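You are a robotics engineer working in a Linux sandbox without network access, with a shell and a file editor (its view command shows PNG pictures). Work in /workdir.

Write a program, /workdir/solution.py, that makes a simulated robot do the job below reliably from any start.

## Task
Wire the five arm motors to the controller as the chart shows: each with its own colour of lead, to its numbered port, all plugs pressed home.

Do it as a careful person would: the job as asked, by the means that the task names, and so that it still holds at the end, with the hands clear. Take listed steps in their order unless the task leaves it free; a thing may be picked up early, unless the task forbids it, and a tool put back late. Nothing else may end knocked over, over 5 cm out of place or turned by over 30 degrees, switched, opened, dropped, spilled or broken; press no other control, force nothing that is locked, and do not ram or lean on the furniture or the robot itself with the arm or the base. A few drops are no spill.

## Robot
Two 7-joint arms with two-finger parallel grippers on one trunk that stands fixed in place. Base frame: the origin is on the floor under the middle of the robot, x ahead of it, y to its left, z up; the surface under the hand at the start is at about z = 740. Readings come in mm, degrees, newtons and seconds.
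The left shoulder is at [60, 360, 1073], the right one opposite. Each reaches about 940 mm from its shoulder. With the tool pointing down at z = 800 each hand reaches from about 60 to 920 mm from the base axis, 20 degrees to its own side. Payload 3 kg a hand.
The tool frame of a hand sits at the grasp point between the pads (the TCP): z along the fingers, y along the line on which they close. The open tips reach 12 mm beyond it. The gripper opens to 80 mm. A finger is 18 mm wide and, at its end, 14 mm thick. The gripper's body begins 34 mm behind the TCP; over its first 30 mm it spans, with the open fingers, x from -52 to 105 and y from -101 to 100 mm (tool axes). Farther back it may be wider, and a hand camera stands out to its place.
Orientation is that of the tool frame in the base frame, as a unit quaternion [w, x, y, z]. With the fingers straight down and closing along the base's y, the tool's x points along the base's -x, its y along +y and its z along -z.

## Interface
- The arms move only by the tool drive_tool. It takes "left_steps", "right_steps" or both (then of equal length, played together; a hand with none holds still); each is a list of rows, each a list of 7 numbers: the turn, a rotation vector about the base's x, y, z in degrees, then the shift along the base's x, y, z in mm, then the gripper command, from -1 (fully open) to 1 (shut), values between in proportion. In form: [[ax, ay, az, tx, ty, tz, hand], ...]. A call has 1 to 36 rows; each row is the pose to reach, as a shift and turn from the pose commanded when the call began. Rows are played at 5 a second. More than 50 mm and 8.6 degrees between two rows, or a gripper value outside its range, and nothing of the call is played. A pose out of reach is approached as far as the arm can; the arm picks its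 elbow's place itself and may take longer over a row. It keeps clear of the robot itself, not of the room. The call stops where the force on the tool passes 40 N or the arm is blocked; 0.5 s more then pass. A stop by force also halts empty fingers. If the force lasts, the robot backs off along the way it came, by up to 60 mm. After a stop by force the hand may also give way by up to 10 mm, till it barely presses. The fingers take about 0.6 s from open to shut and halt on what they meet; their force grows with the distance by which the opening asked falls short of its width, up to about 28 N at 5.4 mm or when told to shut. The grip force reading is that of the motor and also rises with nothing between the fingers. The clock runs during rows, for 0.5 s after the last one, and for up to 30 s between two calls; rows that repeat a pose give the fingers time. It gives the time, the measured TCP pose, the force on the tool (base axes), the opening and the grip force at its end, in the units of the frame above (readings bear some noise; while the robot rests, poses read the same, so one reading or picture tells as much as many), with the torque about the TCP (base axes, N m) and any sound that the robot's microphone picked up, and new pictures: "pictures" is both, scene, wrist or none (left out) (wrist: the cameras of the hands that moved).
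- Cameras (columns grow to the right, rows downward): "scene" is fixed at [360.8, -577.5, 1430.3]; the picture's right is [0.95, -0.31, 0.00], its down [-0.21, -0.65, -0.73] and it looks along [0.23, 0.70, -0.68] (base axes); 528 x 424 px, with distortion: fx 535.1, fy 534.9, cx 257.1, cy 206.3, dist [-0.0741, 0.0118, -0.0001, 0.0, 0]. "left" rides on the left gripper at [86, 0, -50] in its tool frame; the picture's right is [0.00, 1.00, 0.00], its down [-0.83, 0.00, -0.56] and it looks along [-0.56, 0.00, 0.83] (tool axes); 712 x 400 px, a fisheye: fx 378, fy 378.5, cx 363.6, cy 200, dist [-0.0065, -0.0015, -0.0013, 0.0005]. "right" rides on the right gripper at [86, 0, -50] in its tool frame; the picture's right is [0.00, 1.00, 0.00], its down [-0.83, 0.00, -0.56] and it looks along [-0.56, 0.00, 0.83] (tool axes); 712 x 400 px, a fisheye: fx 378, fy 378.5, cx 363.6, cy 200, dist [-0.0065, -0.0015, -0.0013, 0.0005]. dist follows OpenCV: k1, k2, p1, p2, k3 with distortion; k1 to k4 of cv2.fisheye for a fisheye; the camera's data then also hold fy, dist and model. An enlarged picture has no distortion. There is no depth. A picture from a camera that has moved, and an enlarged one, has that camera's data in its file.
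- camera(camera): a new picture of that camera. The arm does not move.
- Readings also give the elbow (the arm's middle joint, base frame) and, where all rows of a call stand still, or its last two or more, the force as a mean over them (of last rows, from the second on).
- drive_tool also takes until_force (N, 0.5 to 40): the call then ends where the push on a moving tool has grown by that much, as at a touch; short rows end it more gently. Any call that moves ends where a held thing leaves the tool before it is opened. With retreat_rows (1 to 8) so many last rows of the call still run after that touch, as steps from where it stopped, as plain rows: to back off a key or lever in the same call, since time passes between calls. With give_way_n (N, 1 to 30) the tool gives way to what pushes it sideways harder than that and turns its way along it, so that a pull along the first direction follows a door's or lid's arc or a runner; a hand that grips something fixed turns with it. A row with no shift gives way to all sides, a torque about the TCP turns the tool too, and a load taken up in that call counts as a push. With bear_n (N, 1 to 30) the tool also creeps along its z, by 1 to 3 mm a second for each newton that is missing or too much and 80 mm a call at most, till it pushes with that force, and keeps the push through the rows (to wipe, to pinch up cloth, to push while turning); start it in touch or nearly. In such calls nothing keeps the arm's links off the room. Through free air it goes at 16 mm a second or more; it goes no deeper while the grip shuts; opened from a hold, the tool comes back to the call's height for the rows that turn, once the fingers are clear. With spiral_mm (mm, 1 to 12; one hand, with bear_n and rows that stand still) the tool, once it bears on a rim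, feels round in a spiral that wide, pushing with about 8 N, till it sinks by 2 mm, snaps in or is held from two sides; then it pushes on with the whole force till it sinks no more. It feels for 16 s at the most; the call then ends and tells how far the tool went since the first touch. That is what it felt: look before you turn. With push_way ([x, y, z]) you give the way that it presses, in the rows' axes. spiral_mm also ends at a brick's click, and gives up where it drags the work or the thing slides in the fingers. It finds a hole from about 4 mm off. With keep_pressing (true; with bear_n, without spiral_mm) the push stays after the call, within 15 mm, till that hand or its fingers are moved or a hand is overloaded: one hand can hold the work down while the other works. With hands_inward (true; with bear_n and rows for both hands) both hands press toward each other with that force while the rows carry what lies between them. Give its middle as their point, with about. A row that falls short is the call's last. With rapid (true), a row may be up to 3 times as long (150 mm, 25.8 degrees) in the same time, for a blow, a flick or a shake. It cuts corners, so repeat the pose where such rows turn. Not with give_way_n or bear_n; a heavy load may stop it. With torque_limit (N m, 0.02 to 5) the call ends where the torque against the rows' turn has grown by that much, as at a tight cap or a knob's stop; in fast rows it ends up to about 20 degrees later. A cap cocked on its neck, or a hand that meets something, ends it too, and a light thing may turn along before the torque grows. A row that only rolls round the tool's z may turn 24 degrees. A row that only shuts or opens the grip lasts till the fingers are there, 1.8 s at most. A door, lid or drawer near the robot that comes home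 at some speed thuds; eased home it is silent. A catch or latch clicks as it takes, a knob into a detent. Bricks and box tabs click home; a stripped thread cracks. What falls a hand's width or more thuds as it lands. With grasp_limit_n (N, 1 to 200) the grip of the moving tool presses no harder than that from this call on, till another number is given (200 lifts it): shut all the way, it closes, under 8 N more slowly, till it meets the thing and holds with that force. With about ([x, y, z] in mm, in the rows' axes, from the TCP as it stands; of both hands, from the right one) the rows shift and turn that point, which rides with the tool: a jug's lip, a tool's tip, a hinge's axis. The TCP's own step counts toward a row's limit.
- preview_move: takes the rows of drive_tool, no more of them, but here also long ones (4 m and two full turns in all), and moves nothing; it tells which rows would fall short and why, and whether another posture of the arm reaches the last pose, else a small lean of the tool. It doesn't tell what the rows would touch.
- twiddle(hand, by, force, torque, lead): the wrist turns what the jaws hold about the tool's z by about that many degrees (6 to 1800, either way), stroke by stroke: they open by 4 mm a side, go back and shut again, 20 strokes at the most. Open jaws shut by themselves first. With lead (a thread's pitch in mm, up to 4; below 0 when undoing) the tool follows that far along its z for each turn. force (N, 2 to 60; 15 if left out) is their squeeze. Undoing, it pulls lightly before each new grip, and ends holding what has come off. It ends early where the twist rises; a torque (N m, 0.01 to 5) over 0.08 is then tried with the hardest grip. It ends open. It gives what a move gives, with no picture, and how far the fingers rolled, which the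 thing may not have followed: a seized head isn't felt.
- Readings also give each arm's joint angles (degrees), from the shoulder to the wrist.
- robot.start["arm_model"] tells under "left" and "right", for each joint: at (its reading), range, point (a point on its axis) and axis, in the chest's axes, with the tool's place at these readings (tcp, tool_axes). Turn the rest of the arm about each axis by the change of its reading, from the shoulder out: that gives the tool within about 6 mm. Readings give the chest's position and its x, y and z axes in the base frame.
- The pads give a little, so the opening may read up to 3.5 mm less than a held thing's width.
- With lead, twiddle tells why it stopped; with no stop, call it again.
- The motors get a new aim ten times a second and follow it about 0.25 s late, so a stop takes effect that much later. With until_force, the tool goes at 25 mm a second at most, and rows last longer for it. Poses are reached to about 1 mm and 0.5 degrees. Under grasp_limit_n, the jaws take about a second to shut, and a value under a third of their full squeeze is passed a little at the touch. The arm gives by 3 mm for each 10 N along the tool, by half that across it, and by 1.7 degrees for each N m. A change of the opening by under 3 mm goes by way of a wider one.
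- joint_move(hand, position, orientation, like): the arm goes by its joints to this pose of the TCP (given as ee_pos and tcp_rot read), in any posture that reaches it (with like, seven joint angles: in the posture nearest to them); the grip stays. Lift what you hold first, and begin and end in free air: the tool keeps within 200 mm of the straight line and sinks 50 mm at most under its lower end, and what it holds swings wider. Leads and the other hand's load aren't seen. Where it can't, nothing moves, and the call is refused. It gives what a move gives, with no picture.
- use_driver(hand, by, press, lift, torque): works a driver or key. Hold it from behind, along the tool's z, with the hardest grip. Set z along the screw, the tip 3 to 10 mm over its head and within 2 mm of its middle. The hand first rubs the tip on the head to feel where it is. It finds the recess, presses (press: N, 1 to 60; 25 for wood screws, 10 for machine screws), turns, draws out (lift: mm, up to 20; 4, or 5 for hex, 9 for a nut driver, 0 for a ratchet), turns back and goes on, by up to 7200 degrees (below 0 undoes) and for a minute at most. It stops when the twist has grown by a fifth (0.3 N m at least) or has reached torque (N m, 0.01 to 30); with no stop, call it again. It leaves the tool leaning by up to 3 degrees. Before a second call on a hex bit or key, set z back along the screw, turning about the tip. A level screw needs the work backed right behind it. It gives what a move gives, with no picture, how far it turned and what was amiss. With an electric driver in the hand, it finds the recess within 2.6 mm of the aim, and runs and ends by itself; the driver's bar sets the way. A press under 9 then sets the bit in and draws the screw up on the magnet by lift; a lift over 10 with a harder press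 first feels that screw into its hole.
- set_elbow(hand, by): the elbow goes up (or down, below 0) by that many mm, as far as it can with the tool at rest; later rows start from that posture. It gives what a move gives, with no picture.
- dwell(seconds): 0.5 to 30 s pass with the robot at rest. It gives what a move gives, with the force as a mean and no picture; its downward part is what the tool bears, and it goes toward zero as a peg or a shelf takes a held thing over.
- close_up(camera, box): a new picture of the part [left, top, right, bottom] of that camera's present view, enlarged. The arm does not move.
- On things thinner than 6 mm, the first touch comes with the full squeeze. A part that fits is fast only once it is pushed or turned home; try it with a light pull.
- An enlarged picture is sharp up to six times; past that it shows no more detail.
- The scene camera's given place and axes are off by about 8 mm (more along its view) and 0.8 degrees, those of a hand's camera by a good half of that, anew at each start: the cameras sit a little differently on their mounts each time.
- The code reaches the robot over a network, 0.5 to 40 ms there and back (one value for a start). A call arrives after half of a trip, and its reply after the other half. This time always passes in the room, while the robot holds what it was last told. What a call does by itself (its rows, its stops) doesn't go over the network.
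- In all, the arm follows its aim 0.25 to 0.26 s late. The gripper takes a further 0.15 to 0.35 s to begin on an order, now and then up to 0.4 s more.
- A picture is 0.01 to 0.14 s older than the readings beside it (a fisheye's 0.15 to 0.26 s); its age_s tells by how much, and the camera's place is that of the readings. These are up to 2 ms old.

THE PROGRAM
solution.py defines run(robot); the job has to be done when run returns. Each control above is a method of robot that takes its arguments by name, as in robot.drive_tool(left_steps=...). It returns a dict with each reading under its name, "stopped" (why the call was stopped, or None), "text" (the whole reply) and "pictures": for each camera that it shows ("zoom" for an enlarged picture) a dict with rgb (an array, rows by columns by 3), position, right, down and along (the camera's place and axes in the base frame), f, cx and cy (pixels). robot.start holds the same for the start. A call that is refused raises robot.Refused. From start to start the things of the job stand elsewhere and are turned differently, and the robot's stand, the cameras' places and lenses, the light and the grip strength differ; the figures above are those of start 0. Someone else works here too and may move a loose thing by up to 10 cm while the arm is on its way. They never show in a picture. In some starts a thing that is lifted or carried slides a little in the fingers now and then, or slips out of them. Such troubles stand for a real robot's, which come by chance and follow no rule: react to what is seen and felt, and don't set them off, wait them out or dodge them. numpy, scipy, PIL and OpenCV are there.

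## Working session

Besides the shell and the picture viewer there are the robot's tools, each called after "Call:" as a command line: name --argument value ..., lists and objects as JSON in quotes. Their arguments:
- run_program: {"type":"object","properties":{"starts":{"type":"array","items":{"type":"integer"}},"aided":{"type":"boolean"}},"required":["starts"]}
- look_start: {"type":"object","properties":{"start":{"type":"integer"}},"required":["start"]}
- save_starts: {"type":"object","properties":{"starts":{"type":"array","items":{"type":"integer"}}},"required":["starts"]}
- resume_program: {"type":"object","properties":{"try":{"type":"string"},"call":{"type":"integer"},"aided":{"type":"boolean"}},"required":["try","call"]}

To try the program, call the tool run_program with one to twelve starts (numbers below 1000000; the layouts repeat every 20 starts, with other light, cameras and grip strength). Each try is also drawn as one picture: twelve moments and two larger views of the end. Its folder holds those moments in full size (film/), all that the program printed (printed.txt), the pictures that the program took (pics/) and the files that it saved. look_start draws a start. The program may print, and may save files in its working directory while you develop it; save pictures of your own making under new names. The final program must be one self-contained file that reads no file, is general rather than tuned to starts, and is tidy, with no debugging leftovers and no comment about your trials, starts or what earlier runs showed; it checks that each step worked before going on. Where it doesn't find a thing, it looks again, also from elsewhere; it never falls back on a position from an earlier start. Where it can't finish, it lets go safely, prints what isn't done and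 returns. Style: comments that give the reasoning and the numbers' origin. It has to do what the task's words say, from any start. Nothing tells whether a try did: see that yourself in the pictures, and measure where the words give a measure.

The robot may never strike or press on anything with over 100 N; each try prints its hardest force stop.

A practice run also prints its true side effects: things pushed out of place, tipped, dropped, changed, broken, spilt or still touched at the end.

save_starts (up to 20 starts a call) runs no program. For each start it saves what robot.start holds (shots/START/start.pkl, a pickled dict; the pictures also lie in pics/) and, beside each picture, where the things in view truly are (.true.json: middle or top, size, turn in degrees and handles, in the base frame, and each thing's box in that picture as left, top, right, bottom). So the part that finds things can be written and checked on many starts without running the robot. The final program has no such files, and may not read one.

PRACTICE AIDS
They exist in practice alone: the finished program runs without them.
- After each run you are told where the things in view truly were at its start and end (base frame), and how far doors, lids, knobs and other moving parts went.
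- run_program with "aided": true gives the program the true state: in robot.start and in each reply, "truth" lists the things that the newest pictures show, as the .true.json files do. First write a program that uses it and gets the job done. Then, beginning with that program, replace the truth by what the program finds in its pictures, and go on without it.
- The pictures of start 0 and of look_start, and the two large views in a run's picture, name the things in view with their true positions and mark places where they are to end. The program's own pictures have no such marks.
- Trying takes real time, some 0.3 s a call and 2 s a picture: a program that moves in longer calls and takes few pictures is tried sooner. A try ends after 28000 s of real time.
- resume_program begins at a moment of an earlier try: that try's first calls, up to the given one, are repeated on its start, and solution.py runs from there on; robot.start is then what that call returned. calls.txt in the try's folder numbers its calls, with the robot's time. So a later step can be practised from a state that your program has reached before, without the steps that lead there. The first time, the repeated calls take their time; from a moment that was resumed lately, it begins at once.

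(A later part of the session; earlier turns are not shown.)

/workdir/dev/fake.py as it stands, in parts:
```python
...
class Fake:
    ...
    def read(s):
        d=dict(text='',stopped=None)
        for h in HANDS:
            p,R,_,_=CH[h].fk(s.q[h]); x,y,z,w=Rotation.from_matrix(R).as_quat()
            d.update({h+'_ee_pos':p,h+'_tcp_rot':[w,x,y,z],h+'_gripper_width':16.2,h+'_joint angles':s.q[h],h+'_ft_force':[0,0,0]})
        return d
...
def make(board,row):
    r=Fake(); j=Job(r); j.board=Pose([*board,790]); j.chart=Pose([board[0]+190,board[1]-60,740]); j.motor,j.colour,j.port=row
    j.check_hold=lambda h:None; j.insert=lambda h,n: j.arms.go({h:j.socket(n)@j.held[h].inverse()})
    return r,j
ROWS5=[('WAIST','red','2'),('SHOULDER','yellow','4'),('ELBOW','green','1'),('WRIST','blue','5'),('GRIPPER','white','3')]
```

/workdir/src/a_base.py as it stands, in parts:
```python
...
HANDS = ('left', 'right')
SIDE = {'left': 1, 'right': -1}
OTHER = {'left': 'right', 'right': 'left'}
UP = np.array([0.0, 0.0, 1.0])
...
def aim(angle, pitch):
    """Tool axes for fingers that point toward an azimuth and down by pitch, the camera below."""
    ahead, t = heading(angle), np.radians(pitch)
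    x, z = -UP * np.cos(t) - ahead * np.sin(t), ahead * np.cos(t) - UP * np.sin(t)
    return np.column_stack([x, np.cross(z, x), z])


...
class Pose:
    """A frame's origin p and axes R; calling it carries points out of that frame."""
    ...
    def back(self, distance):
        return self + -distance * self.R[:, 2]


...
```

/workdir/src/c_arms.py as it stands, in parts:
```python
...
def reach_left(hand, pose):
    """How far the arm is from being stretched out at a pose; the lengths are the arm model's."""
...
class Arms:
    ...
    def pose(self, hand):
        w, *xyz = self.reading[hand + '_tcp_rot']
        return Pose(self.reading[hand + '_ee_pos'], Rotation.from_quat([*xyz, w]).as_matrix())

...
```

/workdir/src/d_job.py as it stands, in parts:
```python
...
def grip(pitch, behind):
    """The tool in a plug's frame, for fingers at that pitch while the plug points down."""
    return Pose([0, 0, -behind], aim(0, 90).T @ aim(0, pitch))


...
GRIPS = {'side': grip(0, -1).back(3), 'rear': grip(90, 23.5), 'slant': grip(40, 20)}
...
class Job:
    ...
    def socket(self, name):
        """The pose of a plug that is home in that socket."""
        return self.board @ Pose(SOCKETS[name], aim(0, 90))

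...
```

```bash
cd /workdir && cat dev/kin.py dev/st4.py dev/fake.py dev/hooks.py dev/ed.py dev/body.py
```

```text
class Chain:
    def __init__(s, start, h):
        m = start['arm_model'][h]; C = np.array(start['chest axes'], float).T; c = np.array(start['chest position'], float)
        s.at = np.array(m['at']); s.lo, s.hi = np.array(m['range'], float).T
        s.pt = np.array(m['point']) @ C.T + c; s.ax = np.array(m['axis']) @ C.T; s.ax /= np.linalg.norm(s.ax, axis=1)[:, None]
        s.tcp = C @ m['tcp'] + c; s.R = C @ np.array(m['tool_axes']).T
    def fk(s, q):
        Rs = Rot.from_rotvec(s.ax * np.radians(q - s.at)[:, None]).as_matrix(); R = np.eye(3); t = np.zeros(3); P = []; A = []
        for i in range(7):
            P.append(R @ s.pt[i] + t); A.append(R @ s.ax[i]); t = t + R @ (s.pt[i] - Rs[i] @ s.pt[i]); R = R @ Rs[i]
        return R @ s.tcp + t, R @ s.R, np.array(P), np.array(A)
    def ik(s, p, R, q, n=60):
        q = np.array(q, float)
        for _ in range(n):
            pp, RR, P, A = s.fk(q); e = np.r_[(p - pp) / 300, Rot.from_matrix(R @ RR.T).as_rotvec()]
            if np.linalg.norm(e) < 1e-3: return q
            J = np.vstack([np.cross(A, pp - P).T / 300, A.T])
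            for _ in range(2):
                d = np.degrees(J.T @ np.linalg.solve(J @ J.T + 2e-3 * np.eye(6), e))
                J = J * ~(((q >= s.hi) & (d > 0)) | ((q <= s.lo) & (d < 0)))
            q = np.clip(q + d * min(1, 25 / np.abs(d).max()), s.lo, s.hi)
        return None
exec(open('dev/fake.py').read())
for board in ((580,40),(580,-60),(630,40),(630,-60)):
  for row in ROWS5:
    r,j=make(board,row)
    for ph in j.port_hands():
      out=[]
      for tw,rel in ((-45,34),(0,40),(45,50)):
        r,j=make(board,row); mh=OTHER[ph]; a=-80*SIDE[mh]; spot=np.array([440,-90*SIDE[mh],1190.]); arms=j.arms
        try:
            R=aim(a+180+tw*SIDE[mh],70)
            arms.go({ph:Pose(spot-35*unit(R[:,0]*[1,1,0])+205*UP,R),mh:Pose(spot+20*UP,aim(a,33)).back(100)}); r.log=[]; arms.go({mh:Pose(spot+20*UP,aim(a,33))}); w0=r.worst()
            j.held={ph:GRIPS['rear'].inverse(),mh:grip(rel,20).inverse()}
            j.insert=lambda h,n: (j.arms.go({h:j.socket(n)@j.held[h].inverse()}), Q.append(r.q[h].round().astype(int))); Q=[]
            j.set_port(ph); w1=r.worst(); j.set_motor(mh); out.append(f'{w1} {r.worst()[:4]} q{Q[1][[0,2,4,5]]}')
        except (RuntimeError,Trouble) as e: out.append(str(e)[:12])
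      print(board,row[1],ph,out, round(np.hypot(*(j.socket(row[0]).p-[60,360*SIDE[mh],0])[:2])))
exec(open('dev/body.py').read().split("if __name__")[0])
class Fake:
    class Refused(Exception): pass
    def __init__(s):
        s.q={'left':np.array([26,-2,-24,119,-1,62,-87.]),'right':np.array([21,0,-10,117,0,63,-80.])}; s.w={h:80 for h in HANDS}; s.log=[]; s.n=0
        s.start=dict(s.read(),pictures=start['pictures'])
    def read(s):
        d=dict(text='',stopped=None)
        for h in HANDS:
            p,R,_,_=CH[h].fk(s.q[h]); x,y,z,w=Rotation.from_matrix(R).as_quat()
            d.update({h+'_ee_pos':p,h+'_tcp_rot':[w,x,y,z],h+'_gripper_width':16.2,h+'_joint angles':s.q[h],h+'_ft_force':[0,0,0]})
        return d
    def drive_tool(s,**kw):
        hs=[h for h in HANDS if h+'_steps' in kw]; P0={h:CH[h].fk(s.q[h])[:2] for h in hs}
        for k in range(len(kw[hs[0]+'_steps'])):
            s.n+=1
            for h in hs:
                r=np.array(kw[h+'_steps'][k]); q=CH[h].ik(P0[h][0]+r[3:6],turn(r[:3])@P0[h][1],s.q[h])
                if q is None: raise RuntimeError(f'IK {h} row {k} {P0[h][0]+r[3:6]} {s.q[h].round()}')
                s.q[h]=q
            s.log.append((*clear(s.q['left'],s.q['right']),k,round(np.linalg.norm(CH['left'].fk(s.q['left'])[0]-CH['right'].fk(s.q['right'])[0]))))
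        return s.read()
    def worst(s):
        w=min(s.log); d=max(l[-1] for l in s.log); s.log=[]; return f'{w[0]}{w[1][0]}{w[2][0]}@{w[3]}/{d}'
def make(board,row):
    r=Fake(); j=Job(r); j.board=Pose([*board,790]); j.chart=Pose([board[0]+190,board[1]-60,740]); j.motor,j.colour,j.port=row
    j.check_hold=lambda h:None; j.insert=lambda h,n: j.arms.go({h:j.socket(n)@j.held[h].inverse()})
    return r,j
ROWS5=[('WAIST','red','2'),('SHOULDER','yellow','4'),('ELBOW','green','1'),('WRIST','blue','5'),('GRIPPER','white','3')]


# =================================================================== DEV HOOKS (not in the final file)
import pickle as _pk, base64 as _b64, time as _time, traceback as _tb
np.set_printoptions(precision=1, suppress=True, linewidth=200)
class _D: n = CALL0; truth = []; job = None; k = 0; t = 0; log = open('log.txt', 'w')
def _log(*a, show=False):
    print(*a, file=_D.log, flush=True)
    if show: print(*a)
def _descr(q): return 'None' if q is None else f"c {q([0,0,-8])} yaw {wrap(azimuth(q.R[:,1]),180):.0f} tilt {np.degrees(np.arccos(np.clip(-q.R[2, 2],-1,1))):.0f}"
class _Robot:
    def __init__(s, r): s.r = r; s.start = r.start; s.Refused = r.Refused
    def __getattr__(s, name):
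        def call(**kw):
            _D.n += 1
            rep = getattr(s.r, name)(**kw)
            if rep.get('pictures') and 'truth' in rep: _D.truth = rep['truth']
            if 'time_s' in rep:
                _D.t = rep['time_s']
                hs = [h for h in HANDS if h + '_steps' in kw]
                _log(f" #{_D.n} t{_D.t} n{len(kw[hs[0] + '_steps']) if hs else 0}", {k: v for k, v in kw.items() if 'steps' not in k} or '', *[f"{h[0]} {rep[h + '_ee_pos']} F{rep[h + '_ft_force']} w{rep[h + '_gripper_width']} q{np.round(rep[h + '_joint angles']).astype(int)}" for h in hs])
                extra = [l for l in rep['text'].split('\n') if not l.startswith(('time_s', 'left', 'right', 'chest', 'truth'))]
                if extra: _log(f'   NOTE #{_D.n}', extra, show=any(w not in ('heard: snap',) and 'as much as was asked' not in w and not w.startswith(('stops so far', 'hardest press')) for w in extra))
            return rep
        return call
def _keep(name, **kw):
    _D.k += 1; j = _D.job
    _pk.dump(dict(kw, truth=_D.truth, colour=j.colour, seats=j.arms.seats, board=j.board and (j.board.p, j.board.R), chart=j.chart and (j.chart.p, j.chart.R), seated=set(j.seated),
                  tools={h: (j.arms.pose(h).p, j.arms.pose(h).R) for h in HANDS}, kind=dict(j.kind)), open(f'{_D.n:03d}_{name}_{j.colour}.pkl', 'wb'))
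def _hand(view): return min(HANDS, key=lambda h: np.linalg.norm(_D.job.arms.pose(h)([86, 0, -50]) - view.position))
def _true(colour, near):
    T = [t for t in _D.truth if t['name'] == colour + ' plug']
    return min(T, key=lambda t: np.linalg.norm(near - t['centre'])) if T else None
def _tt(t): return '' if t is None else f"| true {t['centre']} yaw {wrap(t['yaw'],180):.0f} tilt {t.get('tilt')}"
_hanging, _held, _lying, _calibrate, _find_socket = hanging_plug, held_plug, lying_plugs, calibrate, find_socket
def hanging_plug(view, colour, guess):
    sc, q = _hanging(view, colour, guess); t = _true(colour, guess.p)
    _keep('hang', picture=view.picture, hand=_hand(view), guess=(guess.p, guess.R), fit=q and (q.p, q.R), score=sc)
    _log(f'  hang #{_D.n} {sc:.2f} guess {guess([0,0,-8])}', _descr(q), _tt(t))
    if ASSIST and t and (sc < .45 or np.linalg.norm(q([0, 0, -8]) - t['centre']) > 8 or abs(wrap(azimuth(q.R[:, 1]) - t['yaw'], 180)) > 15):
        seeds = [Pose(t['centre'], turn(heading(a) * t.get('tilt', 0)) @ aim(t['yaw'] - 90, 90)).back(-8) for a in range(0, 360, 30)]
        sc, q = fit_plug(view, colour, seeds, [1, 1, 1, 5, 5, 3]); _log(f'  ASSISTED hang #{_D.n} {sc:.2f}', _descr(q), show=True); sc = 1
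    return sc, q
def held_plug(view, colour, tool, last):
    sc, q = _held(view, colour, tool, last); t = _true(colour, tool.p); rel = tool.inverse() @ q
    _keep('held', picture=view.picture, hand=_hand(view), last=(last.p, last.R), fit=(q.p, q.R), score=sc)
    _log(f'  held #{_D.n} {sc:.2f} moved {rel.p - last.p} {rotvec(rel.R @ last.R.T)}', _descr(q), _tt(t))
    if ASSIST and t and (sc < .35 or np.linalg.norm(q([0, 0, -8]) - t['centre']) > 3.5):
        _log(f'  ASSISTED held #{_D.n}', show=True); return 1, tool @ last
    return sc, q
def lying_plugs(view, colour, surface):
    t0 = _time.process_time(); F = _lying(view, colour, surface)
    _keep('lying', picture=view.picture, hand=_hand(view), surface=surface.astype(np.float32)[::10, ::10])
    _log(f'  lying #{_D.n} {_time.process_time() - t0:.1f}s', [(round(float(s), 2), *q([0, 0, -8])[:2].round().astype(int).tolist(), int(azimuth(q.R[:, 2]))) for s, q in F], '| true', [(*t['centre'], t['yaw']) for t in _D.truth if t['name'] == colour + ' plug'])
    return F
_is_home = is_home
def is_home(view, colour, home):
    out = _is_home(view, colour, home); old = _D.job.colour; _D.job.colour = colour
    _keep('home', picture=view.picture, hand=_hand(view), home=(home.p, home.R)); _D.job.colour = old
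    _log(f'  home #{_D.n} {colour} {home.p} {out}', show=not out); return out
def calibrate(board, pictures):
    _keep('calib', pictures=pictures); t0 = _time.process_time(); out = _calibrate(board, pictures)
    _log('  calibrated', out and (out[0].p, round(azimuth(out[0].R[:, 0]), 2), out[1]), f'from {board.p} in {_time.process_time() - t0:.1f}s', show=True); return out
_read_chart = read_chart
def read_chart(views, chart):
    _keep('chart', pictures=[(_hand(v), v.picture) for v in views]); out = _read_chart(views, chart)
    _log('  chart', chart.p, out and ' '.join(m[:2] + c[0] + p for m, c, p in out), show=True); return out
def _plain(x):
    if isinstance(x, Pose): return ('POSE', x.p, x.R)
    if isinstance(x, dict): return {k: (np.zeros((400, 712, 0)) if k == 'rgb' else _plain(v)) for k, v in x.items()}
    if isinstance(x, (list, tuple)): return type(x)(_plain(v) for v in x)
    return x
def _rich(x):
    if isinstance(x, tuple) and len(x) == 3 and isinstance(x[0], str) and x[0] == 'POSE': return Pose(x[1], x[2])
    if isinstance(x, dict): return {k: _rich(v) for k, v in x.items()}
    if isinstance(x, (list, tuple)): return type(x)(_rich(v) for v in x)
    return x
_step, _init, _survey, _wire, _regroup = Job.step, Job.__init__, Job.survey, Job.wire, Job.regroup
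def _state(self):
    _pk.dump(_plain(dict(job={k: v for k, v in vars(self).items() if k not in ('arms', 'troubles')}, arms={k: v for k, v in vars(self.arms).items() if k != 'robot'}, rows=_D.rows)), open(f'state_{_D.n}.pkl', 'wb'))
def step(self):
    if _D.resumed and _D.resumed[0] == self.colour: self.setbacks, self.tried = _D.resumed[1:]
    _D.resumed = None
    _state(self)
    _log(f'STEP #{_D.n} t{_D.t} {self.colour}', self.kind, list(self.seated), _time.strftime('%T'))
    if STOP and eval(STOP, dict(job=self, n=_D.n, t=_D.t)): raise KeyboardInterrupt
    return _step(self)
def regroup(self, afresh):
    _log(f'REGROUP #{_D.n} t{_D.t} {self.colour} setbacks {self.setbacks} afresh {afresh}', self.kind, list(self.seated), show=True)
    return _regroup(self, afresh)
def init(self, robot):
    _D.job = self; _D.resumed = None
    if STATE:
        S = _rich(_pk.loads(_b64.b64decode(STATE))); robot.start = dict(S['arms']['reading'], pictures={h: S['arms']['first'][h][1] for h in HANDS}); _init(self, robot)
        vars(self).update(S['job']); vars(self.arms).update(S['arms']); _D.rows = S['rows']; _D.resumed = (self.colour, 0, self.tried)
    else: _init(self, robot)
def survey(self, attempt):
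    if not STATE: _D.rows = _survey(self, attempt)
    return _D.rows
Job.step, Job.__init__, Job.survey, Job.regroup = step, init, survey, regroup
_run = run
def run(robot):
    t0 = _time.time()
    try: _run(_Robot(robot))
    except (Exception, KeyboardInterrupt): _log(_tb.format_exc()[-900:], show=True)
    _log(f'END #{_D.n} t{_D.t} real {_time.time() - t0:.0f}s cpu {_time.process_time():.0f}s', sorted(_D.job.seated), show=True)

def sub(f,a,b):
    s=open(f).read(); assert s.count(a)==1,(f,a,s.count(a)); open(f,'w').write(s.replace(a,b))
def between(f,a,b,new):
    s=open(f).read(); i=s.index(a); j=s.index(b,i) if b else len(s); open(f,'w').write(s[:i]+new+s[j:])
A,B,C,D=['src/'+f for f in ('a_base.py','b_plugs.py','c_arms.py','d_job.py')]
for f in ('src/a_base.py','src/b_plugs.py','src/c_arms.py','src/d_job.py','dev/draw.py'): exec(open(f).read())
Rot=Rotation; exec(open('dev/kin.py').read())
start=pickle.load(open('shots/0/start.pkl','rb')); CH={h:Chain(start,h) for h in HANDS}
def spheres(h,q,sign=1):
    p,R,P,A=CH[h].fk(np.array(q,float))
    # wrist centre: nearest point of j6 axis to j5 axis
    t=np.linalg.lstsq(np.c_[A[4],-A[5]],P[5]-P[4],rcond=None)[0]; W=P[4]+t[0]*A[4]
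    f=A[4]*np.sign((W-P[3])@A[4]); S=[]; names=[]
    for s in (40,60,80): S.append([*(W+sign*A[5]*s),50]); names.append('bulge')
    for s in (40,80,120): S.append([*(W+sign*A[5]*75-f*s),32]); names.append('slim')
    for s in (170,220,280,340): S.append([*(W-f*s),60]); names.append('fore')
    S.append([*W,50]); names.append('l6'); T=Pose(p,R)
    for z in (-130,-170,-210,-240): S.append([*T([0,0,z]),48]); names.append('l7')
    for y in np.linspace(-80,80,7):
        for z in (-57,-80): S.append([*T([0,y,z]),24]); names.append('hand')
    S.append([*T([97,0,-70]),22]); names.append('cam'); S.append([*T([-38,0,-70]),22]); names.append('box')
    return np.array(S),names
def clear(ql,qr,sign=1):
    a,na=spheres("left",ql,-sign); b,nb=spheres('right',qr,sign)
    d=np.linalg.norm(a[:,None,:3]-b[None,:,:3],axis=-1)-a[:,None,3]-b[None,:,3]; i,j=np.unravel_index(d.argmin(),d.shape)
    return round(d.min()),na[i],nb[j]
if __name__=='__main__':
    for s in (1,-1):
        print(s)
        print(clear([43,-9,1,126,-4,43,11],[138,5,-108,146,102,50,-148],s))
        print(clear([57,0,-16,110,20,77,-110],[20.8,2.0,4.2,141.9,87.2,54.6,-128.4],s), clear([57,0,-16,110,20,77,-110],[110,50,-92,143,111,98,-122],s))
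        print(clear([62,-6,-24,141,51,32,-94],[38,-1,-4,141,90,42,-129],s), clear([44,48,-20,87,20,48,16],[106,66,-74,137,142,74,-114],s))
        print(clear([52,-1,-12,105,21,75,-90],[30,21,-6,140,118,81,-154],s))
```

```bash
cd /workdir && sed -n '200,270p' runs/021_start21/log.txt | cut -c1-240; cat runs/021_start21/printed.txt
```

```text
  held #180 0.80 moved [-0.2 -0.  -0.3] [ 0.  -0.6  0. ] c [ 580.2 -133.2  817.5] yaw 89 tilt 1 | true [579.0, -133.0, 818.0] yaw -90 tilt 4
 #181 t353.6 n5  r [579.3, -132.9, 826.6] F[-0.9, 0.8, 0.1] w16.3 q[ 83  54 -54 141  -3 -33  60]
 #182 t354.5 n1  r [579.9, -133.5, 824.1] F[0.6, 0.2, 1.1] w16.3 q[ 82  53 -52 141  -1 -33  57]
 #183 t355.2 n1  r [579.9, -133.6, 824.1] F[0.7, 1.1, 0.7] w16.3 q[ 83  54 -53 141  -3 -33  59]
 #184 t356.0 n1  r [579.8, -133.6, 823.2] F[-0.4, 0.0, -0.2] w16.3 q[ 83  54 -53 141  -2 -33  59]
 #185 t356.7 n1  r [579.4, -134.1, 824.0] F[-0.2, 0.8, -0.4] w16.3 q[ 83  54 -53 141  -3 -33  59]
 #186 t357.4 n1  r [579.0, -132.9, 821.8] F[0.8, 0.4, 0.0] w16.3 q[ 83  54 -53 141  -2 -33  60]
 #187 t358.3 n1  r [578.8, -134.1, 824.2] F[0.0, 0.5, 0.5] w16.3 q[ 83  55 -54 141  -4 -33  61]
 #188 t359.6 n14 {'until_force': 17} r [579.6, -134.0, 820.6] F[0.1, 0.2, 0.4] w16.3 q[ 83  55 -54 141  -4 -33  61]
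 #189 t368.8 n2 {'bear_n': 18, 'spiral_mm': 5, 'push_way': [0, 0, -1]} r [579.3, -133.7, 816.1] F[-1.4, -1.3, 6.6] w16.3 q[ 83  56 -53 140  -3 -33  61]
   NOTE #189 ['the right tool went since the first touch: [-0.1, -0.1, -1.0]']
 #190 t370.5 n6  r [579.6, -134.6, 829.2] F[-0.4, -0.2, -1.3] w16.3 q[ 82  52 -53 141  -1 -32  56]
REGROUP #190 t370.5 white setbacks 2 afresh False {'left': None, 'right': 'any'} ['3', '4', '1', 'ELBOW', 'SHOULDER']
 #191 t371.7 n1  l [603.4, 290.3, 1079.1] F[0.3, 0.5, -0.4] w33.9 q[ -8   0  15 118   0  62 -83]
 #192 t373.9 n8  l [602.2, 288.8, 1079.3] F[0.6, -0.2, -0.2] w33.9 q[ -7   0  15 118   0  63 -83]
 #193 t375.0 n1  r [579.6, -134.6, 829.2] F[-0.4, -0.6, -0.8] w33.6 q[ 82  52 -53 141  -1 -32  56]
 #194 t380.8 n24  r [601.5, -310.5, 1078.5] F[0.9, 0.5, -0.1] w33.6 q[104 -48 -80 115 -47  80 -52]
STEP #194 t380.8 white {'left': None, 'right': None} ['3', '4', '1', 'ELBOW', 'SHOULDER'] 21:52:42
 #195 t386.1 n24  l [689.8, -9.9, 835.2] F[-1.4, -1.1, 0.5] w33.9 q[ 20  50  13  80 -13  52  37] r [601.5, -309.6, 1078.6] F[-0.5, 0.4, 0.6] w33.6 q[104 -47 -80 115 -47  80 -52]
 #196 t388.3 n8 {'until_force': 7} l [690.1, -10.3, 812.9] F[-0.6, 0.8, 1.0] w33.9 q[ 21  52  13  79 -13  50  37]
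 #197 t389.4 n1  l [690.1, -10.2, 812.9] F[0.7, 0.8, -0.2] w16.4 q[ 21  52  13  79 -13  50  37]
 #198 t392.5 n13  l [690.7, -10.4, 838.7] F[-0.9, -0.5, 0.2] w16.4 q[ 20  49  13  80 -13  52  37]
   NOTE #198 ['heard: pop']
STEP #198 t392.5 white {'left': 'rear', 'right': None} ['4', '1', 'ELBOW', 'SHOULDER'] 21:53:00
 #199 t400.3 n36  l [420.2, 49.9, 1397.3] F[-0.5, -0.4, -0.5] w16.4 q[ 35 -10  -3  83  20 103 -78] r [414.5, -11.0, 1237.8] F[-0.7, -0.2, 0.0] w53.3 q[103 -57 -62 149 -40   5 -10]
 #200 t401.2 n2  l [420.1, 49.9, 1397.3] F[-0.2, -1.0, -0.2] w16.4 q[ 35 -10  -3  83  20 103 -78] r [414.5, -11.0, 1237.8] F[0.5, -0.1, 0.5] w53.3 q[103 -57 -62 149 -40   5 -10]
  hang #201 0.75 guess [ 440.   90. 1198.] c [ 417.9   92.7 1214.5] yaw -39 tilt 42 | true [419.0, 94.0, 1215.0] yaw -39 tilt 43
REGROUP #201 t401.2 white setbacks 3 afresh True {'left': 'rear', 'right': None} ['4', '1', 'ELBOW', 'SHOULDER']
 #202 t404.4 n1  r [414.5, -11.0, 1237.8] F[0.1, 0.3, 0.0] w33.6 q[103 -57 -62 149 -40   5 -10]
 #203 t408.7 n19  r [601.8, -309.8, 1078.6] F[0.9, -0.2, 0.2] w33.6 q[104 -49 -80 115 -49  81 -51]
 #204 t414.5 n26  l [431.5, 131.2, 790.4] F[-0.6, -0.7, -0.2] w16.4 q[ 22  18  12 149  33   9 -89]
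 #205 t415.6 n1  l [431.5, 131.1, 790.4] F[-0.4, 0.0, 0.5] w44.4 q[ 22  18  12 149  33   9 -89]
 #206 t417.9 n9  l [431.3, 129.3, 990.2] F[-0.5, 0.1, -0.2] w44.4 q[ 23 -14   6 149  16  42 -72]
STEP #206 t417.9 white {'left': None, 'right': None} ['4', '1', 'ELBOW', 'SHOULDER'] 21:53:58
 #207 t420.5 n10  l [641.0, 159.6, 1078.9] F[0.6, -0.1, 0.3] w50.6 q[ 17  11   2 103  -1  66 -70] r [640.8, -178.8, 1079.9] F[0.2, -0.5, -0.3] w49.6 q[130 -46 -92 101 -47  81 -43]
 #208 t424.9 n0 {'hand': 'right', 'position': [640.8, -178.8, 1079.9], 'orientation': [0.0, 0.707, -0.707, 0.001], 'like': [38.20000000000002, 0, 0, 101.1, -47.0, 81.2, -43.2]}
  lying #209 4.0s [(0.9, 559, -65, -95), (1.01, 414, 87, -20), (1.03, 411, 213, 100), (0.82, 547, 140, 96)] | true [(415.0, 86.0, 747.0, 69.0), (412.0, 213.0, 749.0, 3.0)]
  lying #210 4.9s [(0.85, 415, 86, -20)] | true [(415.0, 86.0, 747.0, 69.0), (412.0, 213.0, 749.0, 3.0)]
 #211 t439.8 n14  l [411.8, 209.8, 844.5] F[0.4, -0.2, -0.6] w32.4 q[ 18   1   5 159  -1  19 -56] r [601.1, -308.0, 1079.1] F[0.1, -0.8, -0.6] w49.6 q[ -9  -1  14 119   0  62 -85]
  lying #212 1.0s [(1.02, 413, 212, 92), (1.03, 413, 212, 92)] | true [(415.0, 86.0, 747.0, 69.0), (412.0, 213.0, 749.0, 3.0)]
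 #213 t442.8 n7  l [413.6, 213.6, 772.1] F[0.1, 0.4, 0.0] w32.4 q[   5   18   21  156   44    4 -106]
 #214 t444.8 n7 {'until_force': 7} l [412.5, 209.1, 757.1] F[0.1, 0.3, 0.2] w32.4 q[   4   22   23  154   44    1 -107]
 #215 t445.9 n1  l [412.3, 208.9, 756.1] F[-0.1, -0.4, -0.7] w16.5 q[   4   22   23  154   45    0 -107]
STEP #215 t445.9 white {'left': 'any', 'right': None} ['4', '1', 'ELBOW', 'SHOULDER'] 21:54:40
 #216 t452.4 n30  l [451.8, 44.9, 1223.7] F[-0.1, -0.1, -0.1] w16.5 q[ 12 -19  18 119  24  70 -67] r [452.0, -105.0, 1037.3] F[0.0, 0.3, -0.3] w53.3 q[   5  -11    9  149   87   68 -135]
  hang #217 0.71 guess [451.4  -0.  998. ] c [ 455.5  -11.2 1003.3] yaw -45 tilt 48 | true [455.0, -12.0, 1003.0] yaw -41 tilt 49
REGROUP #217 t452.4 white setbacks 4 afresh False {'left': 'any', 'right': None} ['4', '1', 'ELBOW', 'SHOULDER']
 #218 t455.6 n1  r [452.0, -105.0, 1037.4] F[-0.4, -0.3, -0.5] w33.8 q[   5  -11    9  149   87   68 -135]
 #219 t459.6 n17  r [600.3, -309.6, 1080.6] F[0.6, -0.2, 0.3] w33.8 q[-10  -1  15 118   0  63 -85]
STEP #219 t459.6 white {'left': 'any', 'right': None} ['4', '1', 'ELBOW', 'SHOULDER'] 21:55:08
Traceback (most recent call last):
  File "solution.py", line 1268, in run
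    try: _run(_Robot(robot))
         ~~~~^^^^^^^^^^^^^^^
  File "solution.py", line 1150, in run
    job.wire(row)
    ~~~~~~~~^^^^^
  File "solution.py", line 1115, in wire
    self.step()
    ~~~~~~~~~^^
  File "solution.py", line 1250, in step
    if STOP and eval(STOP, dict(job=self, n=_D.n, t=_D.t)): raise KeyboardInterrupt
                                                            ^^^^^^^^^^^^^^^^^^^^^^^
KeyboardInterrupt

END #219 t459.6 real 1004s cpu 80s ['1', '4', 'ELBOW', 'SHOULDER']
  calibrated (array([581.4, -10. , 789.9]), np.float64(-0.05), {'left': array([ 0.2,  1.6,  2.6, -0.4,  0.1,  0.5]), 'right': array([ 2. ,  5.1, -7. , -0.1, -0.3,  0.4])}) from [574.7 -16.  790. ] in 2.8s
  chart [ 770.3 -136.9  739.9] WAr2 SHy4 ELg1 WRb5 GRw3
   NOTE #123 ['stopped in row 8 (left hand): the held thing left the tool; the commanded pose is now the measured one']
white lead: a plug slipped from the fingers
REGROUP #123 t230.9 white setbacks 1 afresh False {'left': 'any', 'right': None} ['4', '1', 'ELBOW', 'SHOULDER']
   NOTE #178 ['the right tool went since the first touch: [-0.1, -0.1, -1.6]']
   NOTE #189 ['the right tool went since the first touch: [-0.1, -0.1, -1.0]']
white lead: the plug did not snap into GRIPPER
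REGROUP #190 t370.5 white setbacks 2 afresh False {'left': None, 'right': 'any'} ['3', '4', '1', 'ELBOW', 'SHOULDER']
   NOTE #198 ['heard: pop']
white lead: no plug is seen hanging
REGROUP #201 t401.2 white setbacks 3 afresh True {'left': 'rear', 'right': None} ['4', '1', 'ELBOW', 'SHOULDER']
white lead: no plug is seen hanging
REGROUP #217 t452.4 white setbacks 4 afresh False {'left': 'any', 'right': None} ['4', '1', 'ELBOW', 'SHOULDER']
Traceback (most recent call last):
  File "solution.py", line 1268, in run
    try: _run(_Robot(robot))
         ~~~~^^^^^^^^^^^^^^^
  File "solution.py", line 1150, in run
    job.wire(row)
    ~~~~~~~~^^^^^
  File "solution.py", line 1115, in wire
    self.step()
    ~~~~~~~~~^^
  File "solution.py", line 1250, in step
    if STOP and eval(STOP, dict(job=self, n=_D.n, t=_D.t)): raise KeyboardInterrupt
                                                            ^^^^^^^^^^^^^^^^^^^^^^^
KeyboardInterrupt

END #219 t459.6 real 1004s cpu 80s ['1', '4', 'ELBOW', 'SHOULDER']
```

```bash
cd /workdir && cat > dev/st5.py <<'EOF'
exec(open('dev/fake.py').read())
for board in ((580,40),(580,-10),(580,-60),(630,40),(630,-10),(630,-60)):
  for row in ROWS5:
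    r,j=make(board,row); out=[]
    for mh in HANDS:
        ph=OTHER[mh]
        least=None
        for s in range(60,19,-2):
            T=(j.socket(row[0])+-3*UP)@grip(s,20)
            q0=np.array([60,40,-25,130,30,-10,10.])*([1,1,1,1,1,1,1] if mh=='right' else [1,1,1,1,1,1,1])
            if s==60: q=q0
            q=CH[mh].ik(T.p,T.R,q,200)
            if q is None: break
            least=s; ql=q
        d=np.hypot(*(j.socket(row[0]).p-[60,360*SIDE[mh],0])[:2])
        out.append(f"motor {mh:5s} d{d:.0f} least {least} reach m{reach_left(mh,j.socket(row[0])@GRIPS['slant']):.0f} p{reach_left(ph,j.socket(row[2])@GRIPS['rear']):.0f}")
    print(board,f'{row[1]:6s}',' | '.join(out))
EOF
python3 dev/st5.py
```

```text
(580, 40) red    motor left  d556 least 48 reach m140 p25 | motor right d738 least 20 reach m59 p125
(580, 40) yellow motor left  d580 least 38 reach m118 p91 | motor right d696 least 20 reach m69 p69
(580, 40) green  motor left  d611 least 20 reach m100 p-14 | motor right d656 least 20 reach m81 p146
(580, 40) blue   motor left  d645 least 20 reach m85 p118 | motor right d620 least 20 reach m96 p35
(580, 40) white  motor left  d684 least 20 reach m72 p59 | motor right d589 least 20 reach m113 p99
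(580, -10) red    motor left  d575 least 40 reach m122 p53 | motor right d704 least 20 reach m67 p104
(580, -10) yellow motor left  d604 least 20 reach m104 p113 | motor right d663 least 20 reach m79 p42
(580, -10) green  motor left  d638 least 20 reach m88 p17 | motor right d627 least 20 reach m93 p129
(580, -10) blue   motor left  d676 least 20 reach m75 p136 | motor right d594 least 20 reach m109 p5
(580, -10) white  motor left  d717 least 20 reach m64 p85 | motor right d567 least 44 reach m129 p75
(580, -60) red    motor left  d598 least 20 reach m107 p79 | motor right d671 least 20 reach m76 p81
(580, -60) yellow motor left  d631 least 20 reach m91 p132 | motor right d634 least 20 reach m90 p13
(580, -60) green  motor left  d668 least 20 reach m77 p46 | motor right d600 least 20 reach m106 p110
(580, -60) blue   motor left  d709 least 20 reach m66 p151 | motor right d572 least 42 reach m125 p-26
(580, -60) white  motor left  d753 least 20 reach m56 p108 | motor right d549 least 48 reach m147 p49
(630, 40) red    motor left  d603 least 44 reach m149 p-16 | motor right d774 least 20 reach m69 p78
(630, 40) yellow motor left  d626 least 34 reach m129 p46 | motor right d734 least 20 reach m80 p26
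(630, 40) green  motor left  d654 least 20 reach m111 p-52 | motor right d696 least 20 reach m92 p98
(630, 40) blue   motor left  d686 least 20 reach m96 p72 | motor right d663 least 20 reach m107 p-6
(630, 40) white  motor left  d723 least 20 reach m83 p17 | motor right d633 least 20 reach m123 p54
(630, -10) red    motor left  d621 least 36 reach m132 p11 | motor right d741 least 20 reach m78 p59
(630, -10) yellow motor left  d648 least 20 reach m115 p67 | motor right d703 least 20 reach m90 p0
(630, -10) green  motor left  d680 least 20 reach m99 p-23 | motor right d669 least 20 reach m104 p83
(630, -10) blue   motor left  d715 least 20 reach m86 p89 | motor right d639 least 20 reach m120 p-35
(630, -10) white  motor left  d754 least 20 reach m74 p41 | motor right d613 least 40 reach m139 p32
(630, -60) red    motor left  d642 least 20 reach m118 p36 | motor right d710 least 20 reach m87 p37
(630, -60) yellow motor left  d673 least 20 reach m102 p85 | motor right d675 least 20 reach m101 p-28
(630, -60) green  motor left  d708 least 20 reach m88 p5 | motor right d644 least 20 reach m117 p64
(630, -60) blue   motor left  d746 least 20 reach m76 p103 | motor right d618 least 38 reach m135 p-65
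(630, -60) white  motor left  d788 least 20 reach m66 p63 | motor right d597 least 46 reach m156 p7
```

```bash
cd /workdir && cat > dev/st6.py <<'EOF'
exec(open('dev/fake.py').read())
def bestq6(mh,T):
    c=CH[mh]; lo=c.lo.copy(); c.lo[5]=-90
    q=c.ik(T.p,T.R,np.array([60,40,-25,130,30,-10,10.]),300); out=None
    if q is not None:
        out=q[5]
        for lim in np.arange(np.ceil(q[5]),-5):
            c.lo[5]=lim; q2=c.ik(T.p,T.R,np.maximum(q,c.lo),100)
            if q2 is None or np.abs(q2-q).max()>40: break
            q=q2; out=lim
    c.lo[:]=lo; return out
def formula(hand,pose):
    way=pose.back(207).p-[60,360*SIDE[hand],1073]; along=way@pose.R[:,2]; across=np.linalg.norm(way-along*pose.R[:,2])
    return along,across
if __name__=='__main__':
  for x in (580,630):
    for lat in (176,196,226,238,246,258,276,296,330,360):
        r,j=make((x,0),ROWS5[0]); out=[]
        for s in (34,40,46,52):
            T=Pose([x,-360+lat,787],aim(0,90))@grip(s,20); out.append((int(bestq6('right',T)),*np.round(formula('right',T)).astype(int).tolist()))
        print(x,lat,out)
EOF
python3 dev/st6.py
```

```text
580 176 [(-47, 373, 190), (-42, 362, 219), (-36, 346, 258), (-28, 323, 302)]
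580 196 [(-44, 373, 208), (-40, 362, 235), (-34, 346, 272), (-26, 323, 315)]
580 226 [(-39, 373, 237), (-36, 362, 261), (-30, 346, 295), (-23, 323, 334)]
580 238 [(-38, 373, 248), (-34, 362, 271), (-29, 346, 304), (-22, 323, 342)]
580 246 [(-36, 373, 256), (-33, 362, 278), (-28, 346, 310), (-21, 323, 348)]
580 258 [(-35, 373, 267), (-31, 362, 289), (-26, 346, 320), (-20, 323, 356)]
580 276 [(-32, 373, 285), (-29, 362, 305), (-24, 346, 335), (-18, 323, 370)]
580 296 [(-29, 373, 304), (-26, 362, 323), (-21, 346, 351), (-16, 323, 385)]
580 330 [(-24, 373, 337), (-21, 362, 355), (-17, 346, 380), (-6, 323, 412)]
580 360 [(-19, 373, 367), (-17, 362, 383), (-12, 346, 407), (-6, 323, 436)]
630 176 [(-44, 414, 202), (-38, 401, 240), (-32, 380, 286), (-24, 354, 335)]
630 196 [(-41, 414, 219), (-36, 401, 255), (-30, 380, 299), (-22, 354, 346)]
630 226 [(-37, 414, 246), (-33, 401, 278), (-27, 380, 319), (-20, 354, 364)]
630 238 [(-35, 414, 257), (-31, 401, 288), (-25, 380, 328), (-18, 354, 372)]
630 246 [(-34, 414, 265), (-30, 401, 295), (-24, 380, 334), (-18, 354, 377)]
630 258 [(-33, 414, 276), (-29, 401, 305), (-23, 380, 342), (-16, 354, 385)]
630 276 [(-30, 414, 293), (-26, 401, 320), (-21, 380, 356), (-14, 354, 397)]
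630 296 [(-27, 414, 312), (-24, 401, 338), (-19, 380, 372), (-12, 354, 411)]
630 330 [(-23, 414, 344), (-19, 401, 368), (-14, 380, 400), (-6, 354, 436)]
630 360 [(-18, 414, 373), (-15, 401, 395), (-6, 380, 425), (-3, 354, 459)]
```

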